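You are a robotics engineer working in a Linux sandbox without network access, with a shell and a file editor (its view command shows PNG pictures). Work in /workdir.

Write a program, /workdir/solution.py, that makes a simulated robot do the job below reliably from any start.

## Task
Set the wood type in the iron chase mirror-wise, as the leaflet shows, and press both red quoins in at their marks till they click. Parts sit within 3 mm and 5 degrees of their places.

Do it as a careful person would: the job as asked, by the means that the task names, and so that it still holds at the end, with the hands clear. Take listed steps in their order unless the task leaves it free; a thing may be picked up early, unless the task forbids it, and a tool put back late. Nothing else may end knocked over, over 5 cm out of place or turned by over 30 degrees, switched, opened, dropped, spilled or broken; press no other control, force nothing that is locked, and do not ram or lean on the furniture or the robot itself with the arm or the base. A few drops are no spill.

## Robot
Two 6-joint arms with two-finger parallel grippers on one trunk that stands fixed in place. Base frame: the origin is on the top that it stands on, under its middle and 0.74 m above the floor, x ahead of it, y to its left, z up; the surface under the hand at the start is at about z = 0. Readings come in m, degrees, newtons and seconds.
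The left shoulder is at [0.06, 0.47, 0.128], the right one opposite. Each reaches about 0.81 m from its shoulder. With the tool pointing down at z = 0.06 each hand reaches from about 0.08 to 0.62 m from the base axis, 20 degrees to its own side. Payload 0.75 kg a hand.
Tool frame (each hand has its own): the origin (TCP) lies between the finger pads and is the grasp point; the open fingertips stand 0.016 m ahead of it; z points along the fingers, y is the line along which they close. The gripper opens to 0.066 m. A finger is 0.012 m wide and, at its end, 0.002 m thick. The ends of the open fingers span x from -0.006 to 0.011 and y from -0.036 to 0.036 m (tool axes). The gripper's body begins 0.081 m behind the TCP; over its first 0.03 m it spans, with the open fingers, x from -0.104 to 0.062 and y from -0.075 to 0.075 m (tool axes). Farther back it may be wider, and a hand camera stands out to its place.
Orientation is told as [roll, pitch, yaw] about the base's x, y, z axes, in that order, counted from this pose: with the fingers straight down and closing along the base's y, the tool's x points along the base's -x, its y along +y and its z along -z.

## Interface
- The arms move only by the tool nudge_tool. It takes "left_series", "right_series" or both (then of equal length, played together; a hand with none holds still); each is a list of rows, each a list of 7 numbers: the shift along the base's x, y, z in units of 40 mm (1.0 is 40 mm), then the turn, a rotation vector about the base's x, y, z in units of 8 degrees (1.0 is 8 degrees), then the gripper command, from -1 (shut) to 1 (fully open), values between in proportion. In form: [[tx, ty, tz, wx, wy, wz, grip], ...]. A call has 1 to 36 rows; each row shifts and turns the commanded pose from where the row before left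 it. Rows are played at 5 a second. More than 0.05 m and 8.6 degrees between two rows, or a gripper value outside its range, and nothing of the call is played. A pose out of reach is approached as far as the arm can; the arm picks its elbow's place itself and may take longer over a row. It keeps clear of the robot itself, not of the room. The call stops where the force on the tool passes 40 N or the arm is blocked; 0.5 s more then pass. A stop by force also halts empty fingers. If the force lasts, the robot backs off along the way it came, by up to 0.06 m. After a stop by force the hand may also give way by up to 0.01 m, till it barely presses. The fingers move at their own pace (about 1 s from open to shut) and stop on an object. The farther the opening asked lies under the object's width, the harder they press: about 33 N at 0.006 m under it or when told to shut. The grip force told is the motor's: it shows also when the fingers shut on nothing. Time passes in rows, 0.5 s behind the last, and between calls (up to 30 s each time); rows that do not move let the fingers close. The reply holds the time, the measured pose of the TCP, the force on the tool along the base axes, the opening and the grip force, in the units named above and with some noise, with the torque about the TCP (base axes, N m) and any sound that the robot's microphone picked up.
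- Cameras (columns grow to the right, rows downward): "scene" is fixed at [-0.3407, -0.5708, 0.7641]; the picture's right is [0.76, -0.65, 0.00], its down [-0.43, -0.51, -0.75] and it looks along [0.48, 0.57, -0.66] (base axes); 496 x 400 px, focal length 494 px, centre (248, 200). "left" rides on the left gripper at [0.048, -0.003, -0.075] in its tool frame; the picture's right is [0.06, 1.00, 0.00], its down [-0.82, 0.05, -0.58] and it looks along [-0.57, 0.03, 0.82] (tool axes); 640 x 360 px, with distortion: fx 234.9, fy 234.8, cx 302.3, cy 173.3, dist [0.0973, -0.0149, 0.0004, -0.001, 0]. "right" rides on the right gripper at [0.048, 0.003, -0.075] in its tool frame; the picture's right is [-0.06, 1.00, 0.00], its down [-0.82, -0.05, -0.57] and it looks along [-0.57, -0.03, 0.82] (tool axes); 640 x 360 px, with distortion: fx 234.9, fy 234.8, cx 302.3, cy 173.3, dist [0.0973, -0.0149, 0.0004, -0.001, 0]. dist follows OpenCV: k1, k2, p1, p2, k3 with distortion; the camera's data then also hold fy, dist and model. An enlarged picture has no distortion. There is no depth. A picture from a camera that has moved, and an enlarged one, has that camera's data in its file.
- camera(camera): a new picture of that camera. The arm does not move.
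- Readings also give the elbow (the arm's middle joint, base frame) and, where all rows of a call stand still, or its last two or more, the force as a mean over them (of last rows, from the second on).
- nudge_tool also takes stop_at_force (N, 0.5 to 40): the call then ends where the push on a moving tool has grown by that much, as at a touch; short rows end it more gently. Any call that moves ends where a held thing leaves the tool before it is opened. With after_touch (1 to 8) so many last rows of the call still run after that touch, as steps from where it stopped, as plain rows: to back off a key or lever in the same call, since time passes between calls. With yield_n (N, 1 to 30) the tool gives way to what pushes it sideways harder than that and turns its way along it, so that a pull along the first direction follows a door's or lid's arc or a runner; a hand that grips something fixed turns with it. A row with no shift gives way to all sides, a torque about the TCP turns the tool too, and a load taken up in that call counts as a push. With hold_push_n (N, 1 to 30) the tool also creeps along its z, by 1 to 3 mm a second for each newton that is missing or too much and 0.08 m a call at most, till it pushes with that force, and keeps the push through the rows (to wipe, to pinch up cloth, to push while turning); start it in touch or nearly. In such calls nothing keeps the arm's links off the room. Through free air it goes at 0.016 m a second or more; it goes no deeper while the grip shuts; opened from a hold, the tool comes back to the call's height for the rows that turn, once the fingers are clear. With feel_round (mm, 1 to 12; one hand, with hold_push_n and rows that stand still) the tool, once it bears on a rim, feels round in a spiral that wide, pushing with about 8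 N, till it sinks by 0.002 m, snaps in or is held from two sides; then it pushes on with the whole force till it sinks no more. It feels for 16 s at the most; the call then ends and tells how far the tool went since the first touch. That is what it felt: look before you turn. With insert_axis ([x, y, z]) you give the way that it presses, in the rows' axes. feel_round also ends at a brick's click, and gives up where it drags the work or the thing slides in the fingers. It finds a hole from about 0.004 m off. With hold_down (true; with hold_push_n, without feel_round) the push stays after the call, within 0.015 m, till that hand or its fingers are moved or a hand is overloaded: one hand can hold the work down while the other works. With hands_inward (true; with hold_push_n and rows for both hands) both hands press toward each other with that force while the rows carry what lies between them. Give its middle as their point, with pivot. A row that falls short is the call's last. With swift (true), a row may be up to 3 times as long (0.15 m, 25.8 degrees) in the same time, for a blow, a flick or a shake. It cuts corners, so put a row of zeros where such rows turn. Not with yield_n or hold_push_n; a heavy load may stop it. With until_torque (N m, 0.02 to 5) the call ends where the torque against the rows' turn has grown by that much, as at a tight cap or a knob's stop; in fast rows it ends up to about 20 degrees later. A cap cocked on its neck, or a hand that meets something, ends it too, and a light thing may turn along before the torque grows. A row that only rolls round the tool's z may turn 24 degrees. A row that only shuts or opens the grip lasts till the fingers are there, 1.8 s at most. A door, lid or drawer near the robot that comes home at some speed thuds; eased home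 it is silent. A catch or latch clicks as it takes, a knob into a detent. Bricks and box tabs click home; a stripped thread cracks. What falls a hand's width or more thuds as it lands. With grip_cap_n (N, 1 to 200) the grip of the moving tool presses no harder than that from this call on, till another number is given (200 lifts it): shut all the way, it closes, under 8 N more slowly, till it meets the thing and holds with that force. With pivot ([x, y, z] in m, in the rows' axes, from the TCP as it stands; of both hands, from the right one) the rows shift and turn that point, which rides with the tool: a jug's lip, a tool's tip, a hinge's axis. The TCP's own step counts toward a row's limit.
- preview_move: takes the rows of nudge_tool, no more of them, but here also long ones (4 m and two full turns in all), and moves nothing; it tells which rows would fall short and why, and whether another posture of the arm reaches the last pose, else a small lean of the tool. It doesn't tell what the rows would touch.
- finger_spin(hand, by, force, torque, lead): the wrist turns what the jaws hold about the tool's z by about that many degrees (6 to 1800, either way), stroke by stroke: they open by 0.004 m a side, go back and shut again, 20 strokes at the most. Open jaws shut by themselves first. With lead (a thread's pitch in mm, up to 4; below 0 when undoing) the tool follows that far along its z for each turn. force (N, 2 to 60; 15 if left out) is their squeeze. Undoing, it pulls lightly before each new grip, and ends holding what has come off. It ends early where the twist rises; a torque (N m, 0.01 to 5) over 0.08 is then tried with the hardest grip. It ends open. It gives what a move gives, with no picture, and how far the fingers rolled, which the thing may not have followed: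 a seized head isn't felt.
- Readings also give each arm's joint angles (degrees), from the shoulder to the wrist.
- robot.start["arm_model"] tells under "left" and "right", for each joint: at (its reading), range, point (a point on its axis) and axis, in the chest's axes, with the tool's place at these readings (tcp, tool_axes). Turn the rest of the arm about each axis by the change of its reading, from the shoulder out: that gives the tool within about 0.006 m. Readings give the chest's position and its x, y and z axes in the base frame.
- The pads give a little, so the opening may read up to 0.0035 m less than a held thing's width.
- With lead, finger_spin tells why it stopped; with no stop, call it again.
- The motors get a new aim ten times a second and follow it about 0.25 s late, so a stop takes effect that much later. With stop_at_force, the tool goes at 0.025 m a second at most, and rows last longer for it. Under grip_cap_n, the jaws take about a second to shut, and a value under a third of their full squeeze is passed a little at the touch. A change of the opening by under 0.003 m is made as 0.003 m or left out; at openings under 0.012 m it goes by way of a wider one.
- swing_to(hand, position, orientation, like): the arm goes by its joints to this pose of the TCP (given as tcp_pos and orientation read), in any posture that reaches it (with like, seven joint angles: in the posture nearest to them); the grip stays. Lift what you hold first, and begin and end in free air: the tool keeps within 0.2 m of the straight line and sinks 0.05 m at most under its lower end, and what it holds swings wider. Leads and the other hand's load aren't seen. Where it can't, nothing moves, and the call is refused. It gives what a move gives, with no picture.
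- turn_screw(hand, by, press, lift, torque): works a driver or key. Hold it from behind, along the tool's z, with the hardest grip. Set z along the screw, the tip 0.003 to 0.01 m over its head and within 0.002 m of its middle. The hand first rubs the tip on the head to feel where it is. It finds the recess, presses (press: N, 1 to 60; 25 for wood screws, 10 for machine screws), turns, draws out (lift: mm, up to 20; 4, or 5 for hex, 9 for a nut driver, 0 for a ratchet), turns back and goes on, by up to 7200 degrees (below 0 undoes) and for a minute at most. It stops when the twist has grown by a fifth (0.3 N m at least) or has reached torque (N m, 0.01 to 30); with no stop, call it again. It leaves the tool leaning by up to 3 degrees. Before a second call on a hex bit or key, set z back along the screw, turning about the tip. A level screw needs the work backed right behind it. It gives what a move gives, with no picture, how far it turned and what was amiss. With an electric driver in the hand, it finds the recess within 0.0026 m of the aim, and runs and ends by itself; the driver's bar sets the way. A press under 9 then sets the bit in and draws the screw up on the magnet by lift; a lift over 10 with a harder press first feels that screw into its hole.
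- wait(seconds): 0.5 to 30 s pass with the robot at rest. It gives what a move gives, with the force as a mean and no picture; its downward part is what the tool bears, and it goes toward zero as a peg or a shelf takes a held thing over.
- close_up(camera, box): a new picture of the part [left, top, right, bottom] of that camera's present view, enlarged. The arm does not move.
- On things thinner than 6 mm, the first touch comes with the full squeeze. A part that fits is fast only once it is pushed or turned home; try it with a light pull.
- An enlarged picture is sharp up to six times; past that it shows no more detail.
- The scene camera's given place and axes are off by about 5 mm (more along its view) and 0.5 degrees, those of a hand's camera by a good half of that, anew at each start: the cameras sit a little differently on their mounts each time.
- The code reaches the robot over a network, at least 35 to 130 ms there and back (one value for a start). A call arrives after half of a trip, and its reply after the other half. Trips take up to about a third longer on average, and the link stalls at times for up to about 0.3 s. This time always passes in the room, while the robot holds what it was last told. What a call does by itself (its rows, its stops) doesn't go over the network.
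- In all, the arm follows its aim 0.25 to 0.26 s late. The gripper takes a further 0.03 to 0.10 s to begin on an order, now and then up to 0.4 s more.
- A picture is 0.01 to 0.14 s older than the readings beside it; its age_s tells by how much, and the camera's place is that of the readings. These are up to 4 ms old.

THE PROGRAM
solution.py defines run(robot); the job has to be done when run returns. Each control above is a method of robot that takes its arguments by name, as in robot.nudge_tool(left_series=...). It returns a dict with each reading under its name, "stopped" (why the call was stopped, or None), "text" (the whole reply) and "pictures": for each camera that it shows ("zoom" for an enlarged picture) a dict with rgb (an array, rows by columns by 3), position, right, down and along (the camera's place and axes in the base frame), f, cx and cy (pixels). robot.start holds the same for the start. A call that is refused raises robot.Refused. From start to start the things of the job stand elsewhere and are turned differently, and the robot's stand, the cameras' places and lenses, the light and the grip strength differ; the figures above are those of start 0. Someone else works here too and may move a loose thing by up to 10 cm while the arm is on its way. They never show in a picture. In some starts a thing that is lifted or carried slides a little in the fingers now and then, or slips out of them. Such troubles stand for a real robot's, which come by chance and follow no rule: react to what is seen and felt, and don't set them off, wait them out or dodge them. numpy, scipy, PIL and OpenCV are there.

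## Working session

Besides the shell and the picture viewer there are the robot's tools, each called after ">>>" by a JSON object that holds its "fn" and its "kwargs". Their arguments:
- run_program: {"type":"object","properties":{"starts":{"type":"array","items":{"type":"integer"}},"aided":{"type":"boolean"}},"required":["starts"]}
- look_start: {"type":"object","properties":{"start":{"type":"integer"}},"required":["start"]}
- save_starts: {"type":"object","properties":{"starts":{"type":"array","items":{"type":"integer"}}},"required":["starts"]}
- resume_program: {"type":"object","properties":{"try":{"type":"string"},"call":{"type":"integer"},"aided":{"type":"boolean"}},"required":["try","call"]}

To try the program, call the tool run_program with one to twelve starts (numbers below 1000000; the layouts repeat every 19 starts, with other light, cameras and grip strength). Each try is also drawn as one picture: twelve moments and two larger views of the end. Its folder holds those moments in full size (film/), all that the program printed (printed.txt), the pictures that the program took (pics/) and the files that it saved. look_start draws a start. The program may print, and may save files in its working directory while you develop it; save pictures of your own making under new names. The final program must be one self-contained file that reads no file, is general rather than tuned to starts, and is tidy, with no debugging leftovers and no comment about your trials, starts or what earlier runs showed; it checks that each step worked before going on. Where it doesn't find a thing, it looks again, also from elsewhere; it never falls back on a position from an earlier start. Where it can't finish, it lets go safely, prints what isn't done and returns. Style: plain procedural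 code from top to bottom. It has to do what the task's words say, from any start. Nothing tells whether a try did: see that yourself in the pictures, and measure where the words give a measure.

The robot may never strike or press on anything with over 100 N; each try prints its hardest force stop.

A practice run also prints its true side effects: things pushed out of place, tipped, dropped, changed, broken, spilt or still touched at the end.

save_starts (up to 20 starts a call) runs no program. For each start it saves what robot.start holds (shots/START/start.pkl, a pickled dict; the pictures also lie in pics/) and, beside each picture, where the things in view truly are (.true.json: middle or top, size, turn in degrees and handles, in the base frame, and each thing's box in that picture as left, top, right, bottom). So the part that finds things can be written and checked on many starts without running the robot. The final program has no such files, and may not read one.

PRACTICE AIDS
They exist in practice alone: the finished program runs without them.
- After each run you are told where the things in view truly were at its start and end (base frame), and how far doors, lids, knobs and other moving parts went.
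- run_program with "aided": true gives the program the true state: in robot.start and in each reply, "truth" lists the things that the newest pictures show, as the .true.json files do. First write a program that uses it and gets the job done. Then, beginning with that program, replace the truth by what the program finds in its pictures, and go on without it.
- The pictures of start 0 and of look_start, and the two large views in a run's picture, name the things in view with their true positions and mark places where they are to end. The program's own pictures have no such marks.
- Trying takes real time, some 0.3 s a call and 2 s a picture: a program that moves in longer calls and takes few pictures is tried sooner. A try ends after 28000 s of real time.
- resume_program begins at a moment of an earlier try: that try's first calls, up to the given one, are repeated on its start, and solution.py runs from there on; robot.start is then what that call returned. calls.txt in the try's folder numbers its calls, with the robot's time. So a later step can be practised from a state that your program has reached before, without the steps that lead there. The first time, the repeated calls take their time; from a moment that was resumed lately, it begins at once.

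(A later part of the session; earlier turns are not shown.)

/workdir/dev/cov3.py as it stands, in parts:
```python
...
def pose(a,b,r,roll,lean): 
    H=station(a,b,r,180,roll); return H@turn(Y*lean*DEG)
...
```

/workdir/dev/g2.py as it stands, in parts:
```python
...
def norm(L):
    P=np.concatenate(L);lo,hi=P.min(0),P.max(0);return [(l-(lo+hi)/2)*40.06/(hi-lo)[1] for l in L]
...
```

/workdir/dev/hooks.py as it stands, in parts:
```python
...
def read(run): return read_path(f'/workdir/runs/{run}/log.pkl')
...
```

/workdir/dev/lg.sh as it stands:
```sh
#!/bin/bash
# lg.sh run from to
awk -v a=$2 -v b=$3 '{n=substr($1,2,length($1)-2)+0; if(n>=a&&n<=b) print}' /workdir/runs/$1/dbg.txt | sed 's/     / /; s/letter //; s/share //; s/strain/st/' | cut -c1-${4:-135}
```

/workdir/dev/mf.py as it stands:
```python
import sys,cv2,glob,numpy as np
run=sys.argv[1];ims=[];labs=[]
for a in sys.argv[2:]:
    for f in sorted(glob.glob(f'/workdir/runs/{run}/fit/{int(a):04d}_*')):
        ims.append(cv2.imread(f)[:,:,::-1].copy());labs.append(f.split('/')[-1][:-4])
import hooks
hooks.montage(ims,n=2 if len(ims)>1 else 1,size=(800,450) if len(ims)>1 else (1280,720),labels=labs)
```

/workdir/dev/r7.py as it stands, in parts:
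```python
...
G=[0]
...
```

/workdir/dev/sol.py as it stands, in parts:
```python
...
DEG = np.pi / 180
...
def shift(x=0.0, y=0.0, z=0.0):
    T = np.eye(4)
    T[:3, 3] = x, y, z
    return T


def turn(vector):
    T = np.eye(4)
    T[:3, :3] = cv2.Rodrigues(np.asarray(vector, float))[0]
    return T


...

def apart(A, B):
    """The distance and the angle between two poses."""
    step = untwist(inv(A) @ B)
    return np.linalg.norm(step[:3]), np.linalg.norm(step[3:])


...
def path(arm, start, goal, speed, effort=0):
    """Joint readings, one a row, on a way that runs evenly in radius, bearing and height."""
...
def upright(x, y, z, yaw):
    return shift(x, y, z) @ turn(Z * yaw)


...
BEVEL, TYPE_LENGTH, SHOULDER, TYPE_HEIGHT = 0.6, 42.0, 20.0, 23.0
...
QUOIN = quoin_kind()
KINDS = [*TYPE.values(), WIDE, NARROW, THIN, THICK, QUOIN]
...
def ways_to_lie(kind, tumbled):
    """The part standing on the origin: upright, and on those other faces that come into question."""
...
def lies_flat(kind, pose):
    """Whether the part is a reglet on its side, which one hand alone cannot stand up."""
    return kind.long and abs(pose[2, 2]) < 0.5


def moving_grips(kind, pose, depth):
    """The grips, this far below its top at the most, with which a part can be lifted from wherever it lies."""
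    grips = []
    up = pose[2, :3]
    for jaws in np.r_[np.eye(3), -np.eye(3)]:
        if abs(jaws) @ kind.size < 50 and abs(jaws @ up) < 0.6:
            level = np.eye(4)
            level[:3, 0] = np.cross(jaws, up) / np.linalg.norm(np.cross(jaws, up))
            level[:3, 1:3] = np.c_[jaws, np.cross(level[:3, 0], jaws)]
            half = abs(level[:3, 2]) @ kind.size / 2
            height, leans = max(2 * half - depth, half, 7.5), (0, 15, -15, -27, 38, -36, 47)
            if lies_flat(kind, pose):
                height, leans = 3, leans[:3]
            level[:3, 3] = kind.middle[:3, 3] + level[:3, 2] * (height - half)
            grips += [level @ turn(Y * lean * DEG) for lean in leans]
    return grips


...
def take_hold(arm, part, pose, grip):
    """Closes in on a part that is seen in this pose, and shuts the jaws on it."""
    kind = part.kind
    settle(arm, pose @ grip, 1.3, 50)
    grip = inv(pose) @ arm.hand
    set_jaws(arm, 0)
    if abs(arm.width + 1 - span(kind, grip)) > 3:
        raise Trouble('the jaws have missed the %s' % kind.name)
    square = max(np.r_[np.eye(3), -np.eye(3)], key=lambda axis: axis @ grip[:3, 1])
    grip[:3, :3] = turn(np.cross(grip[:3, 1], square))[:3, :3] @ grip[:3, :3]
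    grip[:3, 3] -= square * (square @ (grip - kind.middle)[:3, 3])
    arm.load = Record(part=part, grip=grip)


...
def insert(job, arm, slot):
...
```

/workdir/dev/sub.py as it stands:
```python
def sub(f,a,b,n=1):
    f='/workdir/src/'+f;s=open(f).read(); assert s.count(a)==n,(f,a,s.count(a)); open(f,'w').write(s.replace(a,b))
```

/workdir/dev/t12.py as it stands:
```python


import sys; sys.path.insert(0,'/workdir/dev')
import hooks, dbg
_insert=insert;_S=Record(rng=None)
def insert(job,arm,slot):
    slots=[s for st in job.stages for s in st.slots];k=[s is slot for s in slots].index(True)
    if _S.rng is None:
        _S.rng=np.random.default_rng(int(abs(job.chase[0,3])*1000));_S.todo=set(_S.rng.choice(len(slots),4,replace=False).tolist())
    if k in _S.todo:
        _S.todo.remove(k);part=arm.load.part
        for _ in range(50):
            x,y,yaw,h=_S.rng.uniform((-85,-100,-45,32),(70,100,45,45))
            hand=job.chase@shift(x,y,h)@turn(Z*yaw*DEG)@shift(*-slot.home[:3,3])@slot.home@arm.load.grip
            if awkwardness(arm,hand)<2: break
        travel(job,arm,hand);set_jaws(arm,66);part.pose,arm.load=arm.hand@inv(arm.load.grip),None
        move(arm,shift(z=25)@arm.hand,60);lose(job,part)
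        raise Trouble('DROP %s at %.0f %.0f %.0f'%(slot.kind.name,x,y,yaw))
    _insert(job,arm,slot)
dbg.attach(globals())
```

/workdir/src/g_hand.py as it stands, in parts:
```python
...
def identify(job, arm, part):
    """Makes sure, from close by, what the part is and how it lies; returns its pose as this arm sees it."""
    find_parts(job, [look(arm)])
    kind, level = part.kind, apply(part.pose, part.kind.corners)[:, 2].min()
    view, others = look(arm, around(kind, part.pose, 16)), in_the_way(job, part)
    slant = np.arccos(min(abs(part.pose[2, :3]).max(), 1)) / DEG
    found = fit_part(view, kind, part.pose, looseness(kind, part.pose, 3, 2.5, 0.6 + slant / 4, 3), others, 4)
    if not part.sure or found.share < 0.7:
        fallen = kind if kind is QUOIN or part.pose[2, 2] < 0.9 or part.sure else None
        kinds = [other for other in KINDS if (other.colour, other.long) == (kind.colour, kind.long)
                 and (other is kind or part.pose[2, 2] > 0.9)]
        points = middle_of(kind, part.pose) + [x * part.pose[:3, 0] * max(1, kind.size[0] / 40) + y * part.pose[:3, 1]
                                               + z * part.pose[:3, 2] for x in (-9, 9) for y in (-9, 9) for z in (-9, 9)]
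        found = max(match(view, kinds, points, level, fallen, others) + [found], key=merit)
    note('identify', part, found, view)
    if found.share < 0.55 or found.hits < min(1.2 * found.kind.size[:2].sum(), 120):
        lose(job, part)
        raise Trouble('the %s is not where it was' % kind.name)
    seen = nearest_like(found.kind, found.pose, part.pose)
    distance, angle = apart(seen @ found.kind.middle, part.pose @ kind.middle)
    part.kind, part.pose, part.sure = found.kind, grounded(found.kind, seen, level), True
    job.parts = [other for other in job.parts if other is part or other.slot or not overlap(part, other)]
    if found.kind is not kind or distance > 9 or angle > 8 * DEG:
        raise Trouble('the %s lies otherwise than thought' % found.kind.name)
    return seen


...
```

>>> {"fn": "run_program", "kwargs": {"starts": [4101,4102,4103,4104,4105,4106]}}

```text
start 4101: the program ran to its end; ended at 1593 s after 827 calls; force stops 0; side effects: none; picture: runs/043_start4101/film.png
truly, at the start (base frame, m): letter p block middle [0.13, -0.197, 0.012], turned 88.0 degrees; letter o block middle [0.122, 0.1, 0.012], turned -49.0 degrees; letter t block middle [0.115, -0.305, 0.012], turned -69.0 degrees; letter s block middle [0.098, 0.327, 0.012], turned 110.0 degrees; wide spacer middle [0.447, 0.375, 0.008], turned 76.0 degrees; ampersand block middle [0.117, 0.196, 0.012], turned 128.0 degrees; thin reglet middle [0.292, 0.524, 0.008], turned 142.0 degrees; letter p block middle [0.455, 0.303, 0.012], turned 20.0 degrees; letter r block middle [0.409, -0.06, 0.012], turned -22.0 degrees; letter i block middle [0.318, -0.045, 0.012], turned -8.0 degrees; letter n block middle [0.117, -0.091, 0.012], turned 133.0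 degrees; letter t block middle [0.334, 0.377, 0.012], turned 86.0 degrees; letter s block middle [0.216, -0.092, 0.012], turned -120.0 degrees; narrow spacer middle [0.298, 0.292, 0.008], turned -112.0 degrees; thick reglet middle [0.314, -0.167, 0.008], turned 70.0 degrees; wedge quoin middle [0.422, 0.229, 0.008], turned -176.0 degrees
truly, at the end (base frame, m): letter p block middle [0.325, 0.028, 0.024], turned -90.0 degrees; letter o block middle [0.325, 0.057, 0.024], turned 90.0 degrees; letter t block middle [0.274, 0.131, 0.024], turned -90.0 degrees; letter s block middle [0.274, 0.157, 0.024], turned -90.0 degrees; wide spacer middle [0.325, 0.137, 0.02], turned 90.0 degrees; ampersand block middle [0.325, 0.168, 0.024], turned -90.0 degrees; thin reglet middle [0.3, 0.1, 0.02], turned -90.0 degrees; letter p block middle [0.274, 0.028, 0.024], turned -90.0 degrees; letter r block middle [0.274, 0.057, 0.024], turned -90.0 degrees; letter i block middle [0.274, 0.079, 0.024], turned 90.0 degrees; letter n block middle [0.274, 0.102, 0.024], turned -90.0 degrees; letter t block middle [0.325, 0.085, 0.024], turned -90.0 degrees; letter s block middle [0.325, 0.111, 0.024], turned -90.0 degrees; narrow spacer middle [0.274, 0.178, 0.02], turned -90.0 degrees; thick reglet middle [0.247, 0.1, 0.02], turned 90.0 degrees; wedge quoin middle [0.232, 0.145, 0.023], turned 90.0 degrees
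[170] Trouble: DROP letter S at -73 33 -1
[428] Trouble: DROP letter N at -23 -75 0
[542] Trouble: DROP letter R at 52 -72 -15
[719] Trouble: DROP quoin at -20 -22 34
[827] The forme is set, and both quoins have clicked home.

start 4102: the program ran to its end; ended at 1640 s after 836 calls; force stops 0; side effects: none; picture: runs/043_start4102/film.png
truly, at the start (base frame, m): letter p block middle [0.362, -0.17, 0.012], turned 151.0 degrees; letter o block middle [0.29, 0.303, 0.012], turned -13.0 degrees; letter t block middle [0.069, 0.125, 0.012], turned 49.0 degrees; letter s block middle [0.414, 0.401, 0.012], turned 37.0 degrees; wide spacer middle [0.311, 0.219, 0.008], turned 139.0 degrees; ampersand block middle [0.429, -0.205, 0.012], turned 170.0 degrees; thin reglet middle [0.172, 0.23, 0.008], turned 7.0 degrees; letter p block middle [0.193, 0.448, 0.012], turned -27.0 degrees; letter r block middle [0.274, -0.209, 0.012], turned 33.0 degrees; letter i block middle [0.122, 0.017, 0.012], turned -172.0 degrees; letter n block middle [0.292, -0.135, 0.012], turned -123.0 degrees; letter t block middle [0.186, 0.348, 0.012], turned -167.0 degrees; letter s block middle [0.08, -0.05, 0.012], turned -120.0 degrees; narrow spacer middle [0.043, 0.243, 0.008], turned -97.0 degrees; thick reglet middle [0.435, -0.033, 0.008], turned -93.0 degrees; wedge quoin middle [0.388, 0.072, 0.011], turned -105.0 degrees
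truly, at the end (base frame, m): letter p block middle [0.275, -0.022, 0.024], turned -90.0 degrees; letter o block middle [0.275, 0.008, 0.024], turned -90.0 degrees; letter t block middle [0.275, 0.036, 0.024], turned -90.0 degrees; letter s block middle [0.224, 0.107, 0.024], turned -90.0 degrees; wide spacer middle [0.275, 0.087, 0.02], turned 90.0 degrees; ampersand block middle [0.275, 0.118, 0.024], turned -90.0 degrees; thin reglet middle [0.25, 0.05, 0.02], turned -90.0 degrees; letter p block middle [0.224, -0.022, 0.024], turned -90.0 degrees; letter r block middle [0.224, 0.007, 0.024], turned -90.0 degrees; letter i block middle [0.224, 0.029, 0.024], turned -90.0 degrees; letter n block middle [0.224, 0.052, 0.024], turned -90.0 degrees; letter t block middle [0.224, 0.081, 0.024], turned -90.0 degrees; letter s block middle [0.275, 0.061, 0.024], turned -90.0 degrees; narrow spacer middle [0.224, 0.128, 0.02], turned -90.0 degrees; thick reglet middle [0.197, 0.05, 0.02], turned -90.0 degrees; wedge quoin middle [0.182, 0.095, 0.023], turned 90.0 degrees
[124] Trouble: DROP letter & at 27 14 -27
[172] Trouble: DROP wide spacer at 42 53 11
[224] Trouble: the wide spacer is not where it was
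[338] Trouble: DROP letter O at -1 49 13
[496] Trouble: DROP narrow spacer at 55 -1 33
[836] The forme is set, and both quoins have clicked home.

start 4103: the program ran to its end; ended at 1682 s after 873 calls; force stops 0; side effects: none; picture: runs/043_start4103/film.png
truly, at the start (base frame, m): letter p block middle [0.46, -0.183, 0.012], turned 90.0 degrees; letter o block middle [0.209, 0.149, 0.012], turned 21.0 degrees; letter t block middle [0.18, -0.2, 0.012], turned -58.0 degrees; letter s block middle [0.344, 0.21, 0.012], turned 120.0 degrees; wide spacer middle [0.335, 0.352, 0.008], turned 84.0 degrees; ampersand block middle [0.249, -0.208, 0.012], turned -13.0 degrees; thin reglet middle [0.103, 0.03, 0.008], turned 70.0 degrees; letter p block middle [0.061, 0.338, 0.012], turned -102.0 degrees; letter r block middle [0.21, -0.311, 0.012], turned -113.0 degrees; letter i block middle [0.407, 0.013, 0.012], turned 24.0 degrees; letter n block middle [0.423, -0.333, 0.012], turned -103.0 degrees; letter t block middle [0.266, 0.298, 0.012], turned 133.0 degrees; letter s block middle [0.08, -0.093, 0.012], turned -104.0 degrees; narrow spacer middle [0.22, 0.207, 0.008], turned 62.0 degrees; thick reglet middle [0.38, -0.207, 0.008], turned 79.0 degrees; wedge quoin middle [0.435, 0.138, 0.008], turned -106.0 degrees
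truly, at the end (base frame, m): letter p block middle [0.325, -0.072, 0.024], turned -90.0 degrees; letter o block middle [0.325, -0.042, 0.024], turned 90.0 degrees; letter t block middle [0.325, -0.014, 0.024], turned -90.0 degrees; letter s block middle [0.325, 0.012, 0.024], turned -90.0 degrees; wide spacer middle [0.325, 0.038, 0.02], turned 90.0 degrees; ampersand block middle [0.325, 0.068, 0.024], turned -90.0 degrees; thin reglet middle [0.3, 0.0, 0.02], turned 90.0 degrees; letter p block middle [0.274, -0.072, 0.024], turned -90.0 degrees; letter r block middle [0.274, -0.043, 0.024], turned -90.0 degrees; letter i block middle [0.274, -0.021, 0.024], turned -90.0 degrees; letter n block middle [0.274, 0.002, 0.024], turned -90.0 degrees; letter t block middle [0.274, 0.031, 0.024], turned -90.0 degrees; letter s block middle [0.274, 0.057, 0.024], turned -90.0 degrees; narrow spacer middle [0.274, 0.078, 0.02], turned 90.0 degrees; thick reglet middle [0.247, 0.0, 0.02], turned -90.0 degrees; wedge quoin middle [0.232, 0.045, 0.023], turned 90.0 degrees
[232] Trouble: the letter O is not where it was
[345] Trouble: DROP narrow spacer at 34 -6 34
[421] Trouble: DROP letter T at -80 67 -6
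[564] Trouble: DROP letter R at 29 10 34
[827] Trouble: DROP quoin at 7 -13 -24
[873] The forme is set, and both quoins have clicked home.

start 4104: the program ran to its end; ended at 1947 s after 973 calls; force stops 1, the hardest at 49 N; side effects: none; picture: runs/043_start4104/film.png
truly, at the start (base frame, m): letter p block middle [0.109, -0.023, 0.012], turned 157.0 degrees; letter o block middle [0.318, 0.181, 0.012], turned 28.0 degrees; letter t block middle [0.366, -0.162, 0.012], turned 69.0 degrees; letter s block middle [0.446, 0.377, 0.012], turned -167.0 degrees; wide spacer middle [0.424, 0.047, 0.008], turned -162.0 degrees; ampersand block middle [0.289, -0.214, 0.012], turned 163.0 degrees; thin reglet middle [0.266, 0.317, 0.008], turned 141.0 degrees; letter p block middle [0.014, 0.31, 0.012], turned 65.0 degrees; letter r block middle [0.504, -0.312, 0.012], turned 177.0 degrees; letter i block middle [0.159, 0.295, 0.012], turned -111.0 degrees; letter n block middle [0.158, -0.152, 0.012], turned -13.0 degrees; letter t block middle [0.097, 0.174, 0.012], turned 144.0 degrees; letter s block middle [0.326, -0.283, 0.012], turned 133.0 degrees; narrow spacer middle [0.147, 0.074, 0.008], turned 179.0 degrees; thick reglet middle [0.056, -0.241, 0.008], turned -98.0 degrees; wedge quoin middle [0.386, 0.152, 0.008], turned -175.0 degrees
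truly, at the end (base frame, m): 
[259] Trouble: DROP letter P at -39 -69 -19
[369] Trouble: DROP narrow spacer at -35 -24 -23
[638] Trouble: DROP thick reglet at -58 -96 -29
[661] Trouble: the right arm was stopped: stopped in row 4 (right hand): the force on the tool passed its limit at 49 N (the readings are from after the stop); the commanded pose is now the measured one
[675] Trouble: the thick reglet has slipped out
[909] Trouble: DROP quoin at 45 -93 1
[973] The forme is set, and both quoins have clicked home.

start 4105: the program ran to its end; ended at 1914 s after 960 calls; force stops 0; side effects: none; picture: runs/043_start4105/film.png
truly, at the start (base frame, m): letter p block middle [0.139, -0.233, 0.012], turned -25.0 degrees; letter o block middle [0.191, 0.216, 0.012], turned 89.0 degrees; letter t block middle [0.452, -0.183, 0.012], turned 75.0 degrees; wide spacer middle [0.335, 0.281, 0.008], turned 119.0 degrees; ampersand block middle [0.174, -0.119, 0.012], turned 169.0 degrees; thin reglet middle [0.402, 0.249, 0.008], turned 90.0 degrees; letter p block middle [0.305, 0.2, 0.012], turned -90.0 degrees; letter r block middle [0.148, 0.0, 0.012], turned 123.0 degrees; letter i block middle [0.273, 0.293, 0.012], turned -33.0 degrees; letter n block middle [0.454, -0.032, 0.012], turned 158.0 degrees; letter t block middle [0.048, 0.107, 0.012], turned 30.0 degrees; letter s block middle [0.21, -0.272, 0.012], turned 113.0 degrees; narrow spacer middle [0.082, 0.216, 0.008], turned -137.0 degrees; thick reglet middle [0.416, -0.308, 0.008], turned 169.0 degrees; wedge quoin middle [0.43, 0.099, 0.008], turned -100.0 degrees; wedge quoin middle [0.448, -0.107, 0.008], turned 113.0 degrees
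truly, at the end (base frame, m): letter p block middle [0.325, -0.072, 0.024], turned -90.0 degrees; letter o block middle [0.325, -0.042, 0.024], turned 90.0 degrees; letter t block middle [0.274, 0.031, 0.024], turned 90.0 degrees; letter s block middle [0.274, 0.057, 0.024], turned -90.0 degrees; wide spacer middle [0.325, 0.037, 0.02], turned 90.0 degrees; ampersand block middle [0.325, 0.068, 0.024], turned -90.0 degrees; thin reglet middle [0.3, 0.0, 0.02], turned -90.0 degrees; letter p block middle [0.274, -0.072, 0.024], turned -90.0 degrees; letter r block middle [0.274, -0.043, 0.024], turned -90.0 degrees; letter i block middle [0.274, -0.022, 0.024], turned -90.0 degrees; letter n block middle [0.274, 0.002, 0.024], turned -90.0 degrees; letter t block middle [0.325, -0.014, 0.024], turned -90.0 degrees; letter s block middle [0.325, 0.011, 0.024], turned -90.0 degrees; narrow spacer middle [0.274, 0.078, 0.02], turned -90.0 degrees; thick reglet middle [0.247, 0.0, 0.02], turned -90.0 degrees; wedge quoin middle [0.232, 0.045, 0.023], turned 90.0 degrees
[124] Trouble: DROP letter & at -15 28 37
[222] Trouble: DROP letter T at -26 -84 -1
[238] Trouble: the letter T lies otherwise than thought
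[252] Trouble: the right arm was stopped: out of reach
[306] Trouble: the right arm was stopped: out of reach
[678] Trouble: DROP thick reglet at -64 -97 27
[855] Trouble: DROP quoin at -35 -47 -8
[875] Trouble: the quoin is not where it was
[960] The forme is set, and both quoins have clicked home.

start 4106: the program ran to its end; ended at 981 s after 408 calls; force stops 0; side effects: none; picture: runs/043_start4106/film.png
truly, at the start (base frame, m): letter p block middle [0.448, -0.219, 0.012], turned 69.0 degrees; letter o block middle [0.323, 0.286, 0.012], turned 79.0 degrees; letter t block middle [0.093, -0.188, 0.012], turned -149.0 degrees; letter s block middle [0.175, 0.159, 0.012], turned -116.0 degrees; wide spacer middle [0.449, 0.076, 0.008], turned 168.0 degrees; ampersand block middle [0.479, -0.011, 0.012], turned -33.0 degrees; thin reglet middle [0.365, 0.193, 0.008], turned 39.0 degrees; letter p block middle [0.135, 0.297, 0.012], turned -143.0 degrees; letter r block middle [0.16, -0.331, 0.012], turned 9.0 degrees; letter i block middle [0.239, 0.253, 0.012], turned 145.0 degrees; letter n block middle [0.123, -0.01, 0.012], turned -165.0 degrees; letter t block middle [0.478, 0.175, 0.012], turned -30.0 degrees; letter s block middle [0.317, -0.298, 0.012], turned 150.0 degrees; narrow spacer middle [0.128, 0.097, 0.008], turned 71.0 degrees; thick reglet middle [0.378, -0.316, 0.008], turned -98.0 degrees; wedge quoin middle [0.413, -0.042, 0.008], turned 129.0 degrees
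truly, at the end (base frame, m): letter o block middle [0.323, 0.286, 0.012], turned 79.0 degrees; letter t block middle [0.093, -0.188, 0.012], turned -149.0 degrees; letter s block middle [0.175, 0.159, 0.012], turned -116.0 degrees; ampersand block middle [0.317, 0.069, 0.024], turned -90.0 degrees; thin reglet middle [0.365, 0.193, 0.008], turned 39.0 degrees; letter p block middle [0.135, 0.297, 0.012], turned -143.0 degrees; letter r block middle [0.16, -0.331, 0.012], turned 9.0 degrees; letter i block middle [0.239, 0.253, 0.012], turned 145.0 degrees; letter n block middle [0.123, -0.01, 0.012], turned -165.0 degrees; letter t block middle [0.478, 0.175, 0.012], turned -30.0 degrees; letter s block middle [0.317, -0.298, 0.012], turned 150.0 degrees; thick reglet middle [0.378, -0.316, 0.008], turned -98.0 degrees; wedge quoin middle [0.413, -0.042, 0.008], turned 129.0 degrees; wedge quoin middle [0.462, -0.136, 0.008], turned 159.0 degrees; letter k block middle [0.308, -0.384, 0.012], turned -87.0 degrees; letter e block middle [0.23, -0.384, 0.012], turned -96.0 degrees
[126] Trouble: DROP letter & at -35 42 17
[174] Trouble: DROP wide spacer at -78 19 -19
[190] Trouble: the narrow spacer lies otherwise than thought
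[270] Trouble: the wide spacer is not where it was
[291] Trouble: the wide spacer is not where it was
[388] Trouble: the wide spacer is not where it was
[402] Trouble: the wide spacer is nowhere to be seen
[402] Trouble: the wide spacer is nowhere to be seen
[402] Trouble: the wide spacer is nowhere to be seen
[402] Trouble: the wide spacer is nowhere to be seen
[402] Trouble: the wide spacer is nowhere to be seen
[402] Trouble: the wide spacer is nowhere to be seen
[402] Trouble: the wide spacer is nowhere to be seen
[408] Not done: the letter & is not in its place; the wide spacer is not in its place; the letter S is not in its place; the letter T is not in its place; the letter O is not in its place; the letter P is not in its place; the thin reglet is not in its place; the narrow spacer is not in its place; the letter S is not in its place; the letter T is not in its place; the letter N is not in its place; the letter I is not in its place; the letter R is not in its place; the letter P is not in its place; the thick reglet is not in its place; the quoin is not in its place; the quoin is not in its place; 0 of the 2 quoins clicked home. The last trouble: the wide spacer is nowhere to be seen.
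```

```bash
cd /workdir; dev/lg.sh 043_start4105 200 520 170 | awk '/perch/{n++; if(n>3) next} !/perch/{n=0} {print}' | grep -E " T | T$|perch|Trouble" | cut -c1-170
```

```text
[209] T 452.6 -178.9 0.5 -0.8 -1.0 75.2 right cost 0.0 grip 0.0 0.0 11.0 0.0 0.0 0.0  t 547
[213] identify T 0.90 n 340 st 0.4 | 453.5 -178.2 0.4 0.0 0.1 75.3
[215] second T 0.92 n 332 st 0.2 | 453.8 -178.2 0.4 0.1 0.1 75.3
[219] grip T 0.87 n 250 st 1.0 | moved -0.9 0.1 -1.0 0.1 -0.5 -0.0 | grip 1.1 -0.1 12.7 -0.1 0.5 0.0 w 41.1
[222] !! Trouble: DROP T at -26 -84 -1
[235] perch 476 0.87 5 259.4 -33.0 35.8 -124.7 128.0 0.4
[235] perch 483 0.87 5 259.4 -33.0 35.8 -128.3 -125.3 -2.1
[235] perch 484 0.87 5 259.4 -33.0 35.7 -128.4 -125.3 -2.1
[235] T 259.4 -33.0 35.7 -128.4 -125.3 -2.1 right cost 46.6 grip 0.0 0.0 11.5 107.0 107.0 -34.2 via 390.8 -180.9 21.0 -88.0 -22.2 22.2 t 609
[238] identify T 0.93 n 134 st 0.1 | 259.7 -32.8 35.6 -126.2 128.3 -0.1
[238] !! Trouble: the T lies otherwise than thought
[238] T 259.7 -32.8 35.2 -126.2 128.3 -0.1 right cost 46.5 grip 0.0 0.0 11.5 -106.7 106.7 34.6 via 76.2 -285.7 21.0 55.1 -87.8 -87.8 t 625
[241] identify T 0.93 n 134 st 0.0 | 259.6 -32.6 35.7 -126.1 128.4 -0.1
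[243] second T 0.88 n 134 st 0.2 | 259.7 -32.8 35.3 -126.2 128.3 -0.1
[247] grip T 0.87 n 83 st 0.7 | moved -1.0 0.0 0.5 -0.0 0.6 -0.1 | grip 0.0 -1.2 12.0 -106.1 106.3 35.3 w 23.8
[250] grip T 0.93 n 82 st 0.0 | moved -0.1 0.0 0.1 -0.0 -0.1 -0.1 | grip 0.0 -1.3 12.1 -106.0 106.5 35.2 w 23.8
[252] !! Trouble: the right arm was stopped: out of reach
[256] grip T 0.90 n 83 st 0.0 | moved 0.0 -0.0 -0.2 -0.0 -0.0 0.1 | grip -0.0 -1.1 12.0 -106.1 106.4 35.2 w 23.8
[272] T 146.1 -88.7 23.0 9.2 179.8 -0.0 right cost 46.4 grip 0.0 0.0 11.5 -106.7 106.7 34.7 via 113.8 -128.8 21.0 48.7 94.5 94.5 t 669
[275] identify T 0.87 n 134 st 0.3 | 146.6 -89.3 24.0 -9.4 -179.7 0.2
[277] second T 0.85 n 134 st 1.7 | 146.5 -90.0 22.8 -9.5 -179.7 0.2
[281] grip T 0.86 n 84 st 0.1 | moved -0.4 -0.0 -0.0 -0.0 0.0 0.0 | grip -0.0 -0.4 10.1 -106.7 106.6 34.6 w 23.8
[286] grip T 0.85 n 84 st 0.0 | moved 0.0 0.0 0.0 0.1 -0.1 -0.0 | grip 0.0 -0.4 10.1 -106.7 106.7 34.6 w 23.8
[293] T 114.0 -129.4 21.0 48.7 94.5 94.5 right cost 12.7 grip 0.0 8.0 11.5 -42.1 42.1 82.7 via 73.8 -282.8 0.0 -0.0 -0.0 -109.1 t 702
[296] identify T 0.75 n 255 st 1.5 | 113.0 -131.0 21.2 48.3 93.9 94.9
[298] second T 0.74 n 249 st 0.2 | 113.1 -131.0 20.9 48.3 93.9 94.9
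[302] grip T 0.76 n 164 st 0.2 | moved 0.3 0.0 -0.3 0.0 -0.3 -0.1 | grip 0.0 8.1 11.4 -42.3 42.3 82.7 w 23.8
[305] grip T 0.84 n 165 st 0.0 | moved 0.1 -0.0 0.1 -0.0 -0.1 -0.1 | grip 0.0 7.9 11.4 -42.3 42.4 82.7 w 23.8
[306] !! Trouble: the right arm was stopped: out of reach
[310] grip T 0.79 n 164 st 0.0 | moved -0.1 0.0 -0.1 0.1 -0.0 0.0 | grip 0.0 8.0 11.4 -42.4 42.4 82.8 w 23.8
[316] T 46.1 106.0 0.1 0.0 0.3 30.0 left cost 0.4 grip 0.0 0.0 11.0 0.0 0.0 180.0  t 747
[320] identify T 0.86 n 340 st 1.5 | 44.3 104.6 0.4 0.4 -0.2 30.2
[322] second T 0.86 n 331 st 0.5 | 44.6 104.7 0.3 0.3 0.0 30.2
[326] grip T 0.88 n 246 st 0.7 | moved -0.7 0.0 -0.4 0.2 -0.5 0.3 | grip -1.9 0.0 11.5 -0.8 -0.2 179.7 w 41.1
[330] grip T 0.91 n 248 st 0.9 | moved 0.1 -0.0 -1.1 -0.3 -0.7 -0.0 | grip -1.8 0.0 12.6 -1.9 0.2 179.7 w 41.1
[342] place T 0.85 n 239 st 1.3 | 35.4 -14.1 0.3 -0.1 -0.1 -90.4
[425] place T 0.66 n 226 st 4.1 | 40.2 -14.6 0.5 0.3 -0.6 -90.0
[474] T 207.7 -303.4 21.0 42.1 100.5 100.5 right cost 12.7 grip 0.0 8.0 11.5 -42.1 42.1 82.7 via 82.1 204.5 0.0 -0.0 -0.0 -146.5 t 1032
[478] identify T 0.89 n 90 st 1.4 | 210.5 -301.0 20.9 42.3 100.4 100.4
[480] second T 0.75 n 247 st 1.7 | 210.5 -301.1 21.3 42.2 100.0 100.6
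[484] grip T 0.81 n 165 st 0.1 | moved 0.1 0.0 0.3 -0.1 -0.0 -0.1 | grip 0.0 6.6 11.9 -42.1 42.4 82.6 w 23.8
[487] grip T 0.88 n 165 st 0.1 | moved 0.1 0.0 0.2 0.0 -0.1 -0.1 | grip 0.0 6.3 11.8 -42.1 42.5 82.7 w 23.8
[492] T 82.3 204.5 0.0 -0.0 -0.0 -146.5 left cost 0.0 grip 0.0 0.0 11.0 0.0 0.0 180.0  t 1064
[496] identify T 0.76 n 340 st 0.3 | 81.6 205.1 0.7 -0.2 0.3 -146.1
[498] second T 0.77 n 331 st 0.4 | 81.5 205.3 0.5 0.0 0.3 -146.1
[502] grip T 0.77 n 243 st 0.4 | moved -0.3 -0.0 -0.4 -0.3 -0.3 0.1 | grip -0.2 -0.0 10.8 -0.5 0.4 179.9 w 41.1
[504] grip T 0.73 n 243 st 0.2 | moved 0.1 0.0 0.1 -0.1 0.2 0.2 | grip -0.1 -0.0 10.7 -0.1 0.6 179.7 w 41.1
[518] place T 0.71 n 217 st 1.7 | -19.3 31.5 0.5 -0.1 -0.0 -89.7
```

```bash
cd /workdir; dev/lg.sh 043_start4106 170 402 170 | awk '/perch/{n++; if(n>4) next} !/perch/{n=0} {print}' | cut -c1-170 | head -70; sed -n 1,2p runs/043_start4106/dbg.txt | cut -c1-700
```

```text
[171] grip wide spacer 0.83 n 166 st 1.0 | moved 1.4 0.0 -0.3 -0.1 0.2 0.1 | grip 1.1 0.0 7.1 0.3 0.2 179.9 w 41.3
[174] !! Trouble: DROP wide spacer at -78 19 -19
[187] perch 112 0.62 0 221.1 -19.9 33.1 124.0 -6.4 -129.3
[187] perch 95 0.68 0 206.3 64.3 33.7 2.3 91.6 0.4
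[187] perch 87 0.58 0 213.8 62.8 19.7 -5.7 -1.1 178.4
[187] perch 82 0.57 0 214.1 62.7 19.5 0.5 -4.6 -1.4
[187] wide spacer 131.4 96.5 0.0 -0.2 -0.1 -109.4 left cost 0.0 grip 0.0 0.0 7.5 0.0 0.0 180.0  t 521
[190] identify narrow spacer 0.97 n 190 st 1.9 | 130.3 96.2 -0.8 -0.1 -0.0 70.5
[190] !! Trouble: the narrow spacer lies otherwise than thought
[267] wide spacer 328.0 -73.7 12.2 0.1 0.5 -89.4 right cost 11.3 grip -0.0 0.0 9.1 0.0 -0.4 0.0 via 148.9 -74.1 0.0 -0.0 -0.0 -108.3 t 685
[270] identify wide spacer 0.49 n 148 st 0.4 | 329.0 -75.2 12.1 0.1 0.5 -89.8
[270] !! Trouble: the wide spacer is not where it was
[283] perch 12 0.47 0 312.4 -86.1 30.9 67.8 70.8 -70.8
[283] perch 24 0.49 0 312.3 -102.2 31.2 -69.6 72.6 70.7
[283] perch -71 0.34 0 359.6 -68.0 20.2 -0.1 -2.4 0.0
[283] perch -72 0.34 0 359.6 -67.9 20.3 3.9 -0.2 -179.9
[287] wide spacer 182.5 15.0 0.1 -0.4 -0.2 -72.1 left cost 5.4 grip 0.0 0.0 8.0 0.1 -0.1 90.0 via 366.0 374.8 0.0 -0.0 -0.0 -178.6 t 744
[291] identify narrow spacer 0.15 n 190 st 0.9 | 192.0 22.6 -0.7 0.0 0.2 9.6
[291] !! Trouble: the wide spacer is not where it was
[305] perch 105 0.68 0 204.2 64.6 34.1 2.6 87.2 2.0
[305] perch 100 0.67 0 220.3 64.3 34.7 -128.7 -0.5 123.6
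[305] perch 85 0.58 0 212.9 64.4 19.6 1.1 -1.1 -1.7
[305] perch 83 0.57 0 212.9 64.3 19.7 -1.8 -1.0 178.1
[385] wide spacer 182.3 12.8 0.1 -0.2 -0.3 -71.4 left cost 5.4 grip 0.0 0.0 8.0 -0.0 0.0 90.0 via 62.1 249.1 0.0 0.0 0.0 38.7 t 975
[388] identify narrow spacer 0.20 n 171 st 0.6 | 189.2 6.1 -0.1 -0.1 0.1 91.3
[388] !! Trouble: the wide spacer is not where it was
[402] perch 97 0.60 0 212.3 63.3 20.0 0.6 2.1 177.0
[402] perch 96 0.59 0 212.3 63.1 20.0 -1.4 0.4 -3.6
[402] perch 71 0.57 0 131.8 -6.9 33.9 -15.9 89.5 14.4
[402] perch 121 0.70 0 220.6 63.6 33.3 -125.7 0.6 125.4
[402] !! Trouble: the wide spacer is nowhere to be seen
[402] !! Trouble: the wide spacer is nowhere to be seen
[402] !! Trouble: the wide spacer is nowhere to be seen
[402] !! Trouble: the wide spacer is nowhere to be seen
[402] !! Trouble: the wide spacer is nowhere to be seen
[402] !! Trouble: the wide spacer is nowhere to be seen
[402] !! Trouble: the wide spacer is nowhere to be seen
[112] chase 288.3 -0.2 12.0 0.0 0.0 0.0 [array([-0.1,  0.2, -0.1,  0.6, -0.6, -2.1]), array([ 0.4, -0.1,  0.2, -1.6, -1. , -0.8])] 17
[112] [('R', 163, -331), ('P', 139, 297), ('E', 233, -385), ('T', 95, -188), ('quoin', 460, -148), ('K', 310, -385), ('thick reglet', 381, -318), ('quoin', 407, -49), ('P', 451, -220), ('T', 481, 177), ('I', 242, 253), ('N', 124, -9), ('S', 319, -299), ('&', 481, -11), ('O', 325, 288), ('S', 178, 160), ('thin reglet', 368, 192), ('narrow spacer', 131, 97), ('wide spacer', 453, 77)]
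```

```bash
cd /workdir; python3 - <<'EOF'
import sys; sys.path.insert(0,'dev')
from sub import sub
sub('g_hand.py','''    if not part.sure or found.share < 0.7:
        fallen = kind if kind is QUOIN or part.pose[2, 2] < 0.9 or part.sure else None
        kinds = [other for other in KINDS if (other.colour, other.long) == (kind.colour, kind.long)
                 and (other is kind or part.pose[2, 2] > 0.9)]
''','''    face_up = part.pose[2, 2] > 0.9
    if not part.sure or found.share < 0.7 or face_up and kind.size[2] == TYPE_HEIGHT:
        fallen = kind if kind is QUOIN or part.sure or not face_up else None
        kinds = [other for other in KINDS if (other.colour, other.long) == (kind.colour, kind.long)
                 and (other is kind or face_up)]
''')
EOF
python3 dev/pic.py 043_start4106 177 179 181 183 185 187
```

```text
(no output)
```

View /workdir/view/a.png

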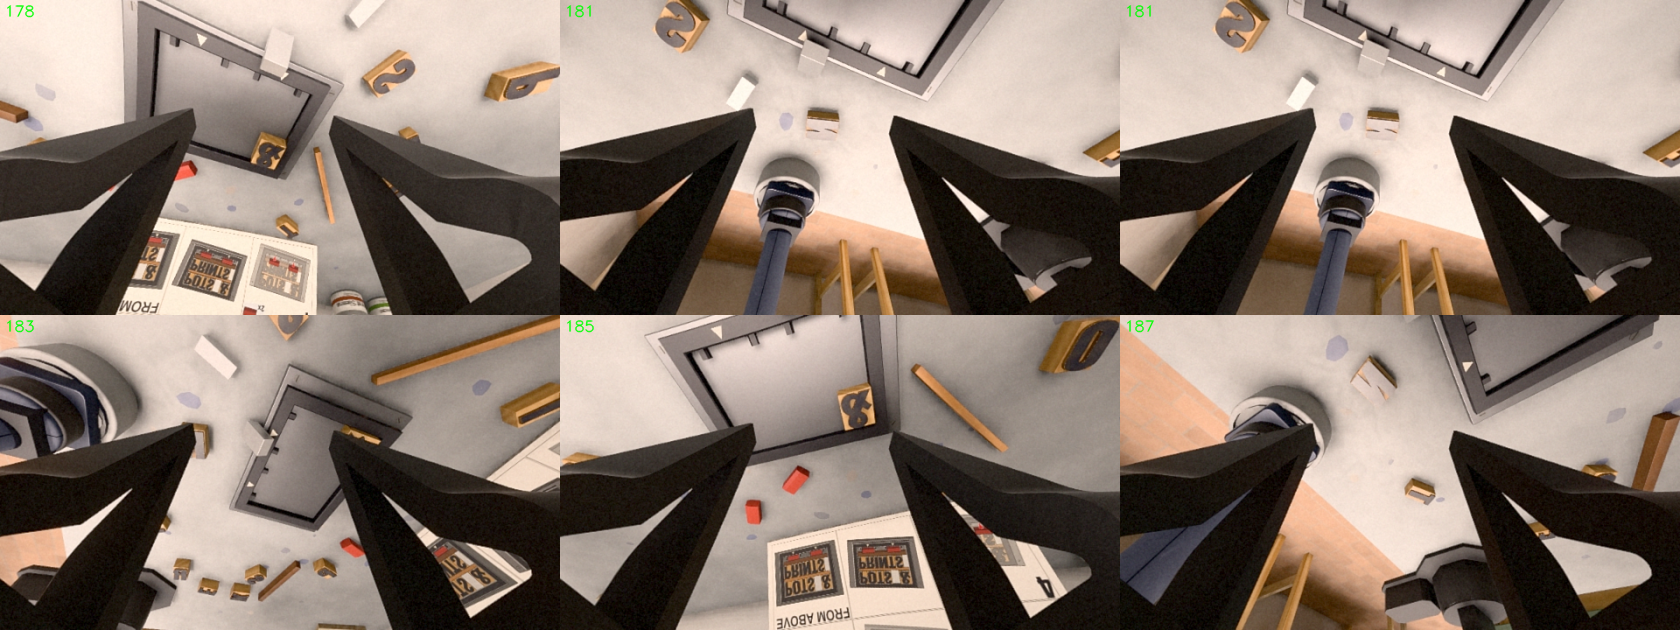

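```bash
cd /workdir; dev/lg.sh 043_start4104 636 760 170 | awk '/perch/{n++; if(n>3) next} !/perch/{n=0} {print}' | cut -c1-170 | head -40; python3 dev/mf.py 043_start4104 654 656 664
```

```text
[638] !! Trouble: DROP thick reglet at -58 -96 -29
[651] perch 926 0.87 2 219.7 -123.7 22.9 79.7 58.9 72.4
[651] perch 928 0.87 2 219.7 -123.7 23.0 79.7 58.9 72.4
[651] perch 664 0.71 2 221.7 -105.5 26.2 79.0 59.5 71.4
[651] thick reglet 235.6 -125.5 22.9 -64.4 -69.6 56.7 right cost 6.1 grip -3.6 18.9 8.0 90.0 -3.3 -3.3  t 1306
[655] identify thick reglet 0.83 n 418 st 0.4 | 237.4 -125.9 23.0 -63.9 -69.6 56.5
[657] second thick reglet 0.84 n 267 st 0.2 | 237.6 -126.2 22.7 -63.9 -69.6 56.5
[661] !! Trouble: the right arm was stopped: stopped in row 4 (right hand): the force on the tool passed its limit at 49 N (the readings are from after the stop); the com
[662] thick reglet 237.4 -125.9 23.5 -63.9 -69.6 56.5 right cost 5.6 grip -3.8 19.4 8.0 90.0 -3.0 -3.0  t 1325
[665] identify thick reglet 0.84 n 418 st 1.1 | 240.4 -126.0 22.8 -63.6 -69.6 56.5
[667] second thick reglet 0.78 n 267 st 0.4 | 240.9 -126.3 22.8 -63.7 -69.6 56.6
[672] grip thick reglet 0.92 n 195 st 0.8 | moved -0.7 0.1 0.0 -0.1 -0.8 -0.3 | grip -3.8 19.5 7.9 90.0 -2.5 -2.1 w 12.2
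[675] !! Trouble: the thick reglet has slipped outTraceback (most recent call last):
  File "/workdir/dev/mf.py", line 7, in <module>
    hooks.montage(ims,n=2 if len(ims)>1 else 1,size=(800,450) if len(ims)>1 else (1280,720),labels=labs)
    ~~~~~~~~~~~~~^^^^^^^^^^^^^^^^^^^^^^^^^^^^^^^^^^^^^^^^^^^^^^^^^^^^^^^^^^^^^^^^^^^^^^^^^^^^^^^^^^^^^^^
  File "/workdir/dev/hooks.py", line 46, in montage
    cv2.imwrite(path,np.vstack([np.hstack(ims[i:i+n]) for i in range(0,len(ims),n)])[:,:,::-1])
                     ~~~~~~~~~^^^^^^^^^^^^^^^^^^^^^^^^^^^^^^^^^^^^^^^^^^^^^^^^^^^^^^
    return _nx.concatenate(arrs, 0, dtype=dtype, casting=casting)
           ~~~~~~~~~~~~~~~^^^^^^^^^^^^^^^^^^^^^^^^^^^^^^^^^^^^^^^
ValueError: need at least one array to concatenate
```

View /workdir/view/a.png

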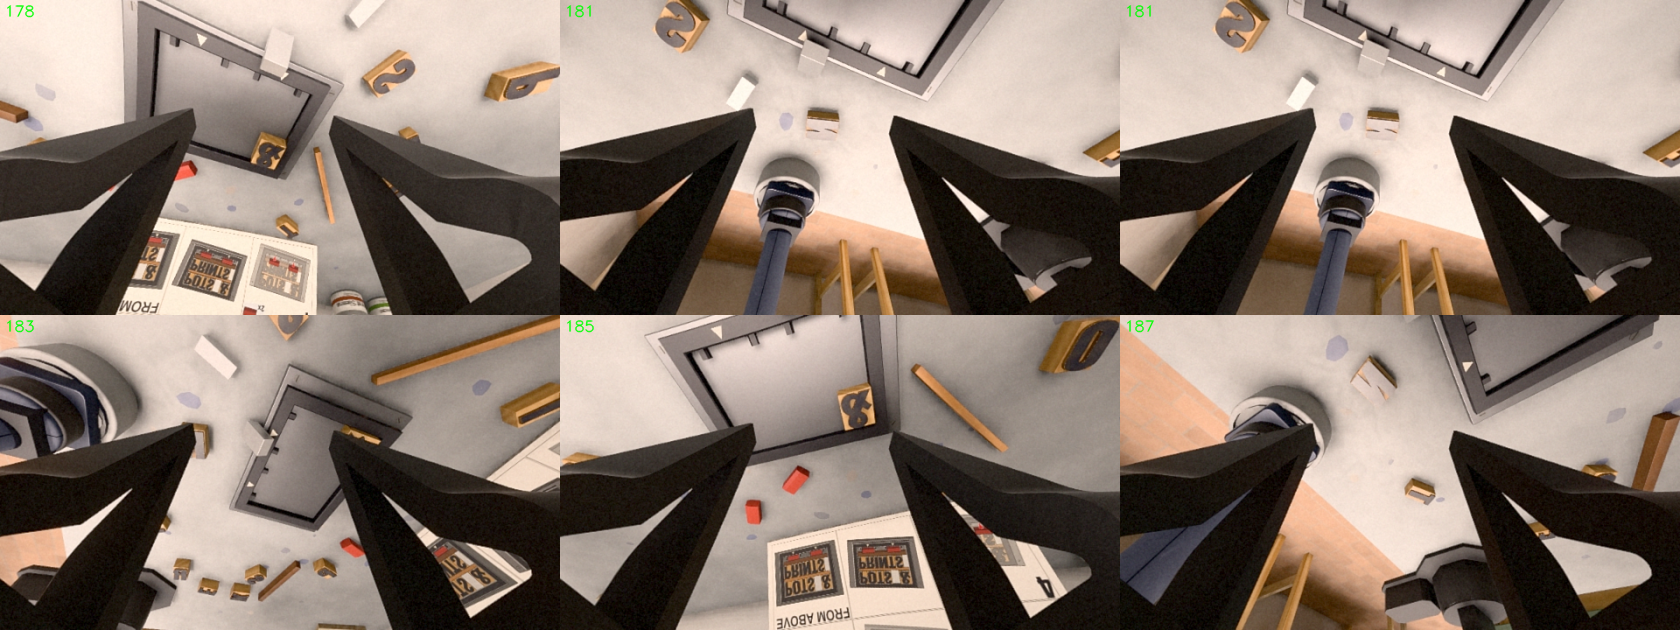

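```bash
cd /workdir; python3 - <<'EOF'
import sys; sys.path.insert(0,'dev')
from sub import sub
sub('f_plan.py','''    up = pose[2, :3]
    for jaws in np.r_[np.eye(3), -np.eye(3)]:
        if abs(jaws) @ kind.size < 50 and abs(jaws @ up) < 0.6:
            level = np.eye(4)
            level[:3, 0] = np.cross(jaws, up) / np.linalg.norm(np.cross(jaws, up))
            level[:3, 1:3] = np.c_[jaws, np.cross(level[:3, 0], jaws)]
            half = abs(level[:3, 2]) @ kind.size / 2
            height, leans = max(2 * half - depth, half, 7.5), (0, 15, -15, -27, 38, -36, 47)
            if lies_flat(kind, pose):
                height, leans = 3, leans[:3]
            level[:3, 3] = kind.middle[:3, 3] + level[:3, 2] * (height - half)
            grips += [level @ turn(Y * lean * DEG) for lean in leans]
    return grips
''','''    up = nearest_axis(pose[2, :3])
    half = abs(up) @ kind.size / 2
    height, leans = max(2 * half - depth, half, 7.5), (0, 15, -15, -27, 38, -36, 47)
    if lies_flat(kind, pose):
        height, leans = 3, leans[:3]
    for jaws in (X, Y, Z, -X, -Y, -Z):
        if abs(jaws) @ kind.size < 50 and jaws @ up == 0:
            square = shift(*up * (height - half)) @ kind.middle
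            square[:3, :3] = np.c_[np.cross(jaws, up), jaws, up]
            grips += [square @ turn(Y * lean * DEG) for lean in leans]
    return grips
''')
sub('a_head.py','''def apart(A, B):''','''def nearest_axis(direction):
    return max((X, Y, Z, -X, -Y, -Z), key=lambda axis: axis @ direction)


def apart(A, B):''')
sub('g_hand.py','''    square = max(np.r_[np.eye(3), -np.eye(3)], key=lambda axis: axis @ grip[:3, 1])
''','''    square = nearest_axis(grip[:3, 1])
''')
EOF
dev/build.sh dev/t12.py; python3 - <<'EOF'
import sys,importlib.util,numpy as np,glob
sys.path.insert(0,'/workdir/dev')
import sol as S
src=''.join(open(f).read() for f in sorted(glob.glob('/workdir/src_v7/[a-y]_*.py')));G={};exec(src,G)
worst=0
for k,k0 in zip(S.KINDS,G['KINDS']):
    for rest in S.ways_to_lie(k,True):
        for d in (13,8):
            a=S.moving_grips(k,S.upright(1,2,0,.7)@rest,d);b=G['moving_grips'](k0,S.upright(1,2,0,.7)@rest,d)
            assert len(a)==len(b);worst=max([worst]+[abs(x-y).max() for x,y in zip(a,b)])
print(worst)
EOF
```

```text
5.329070518200751e-15
```

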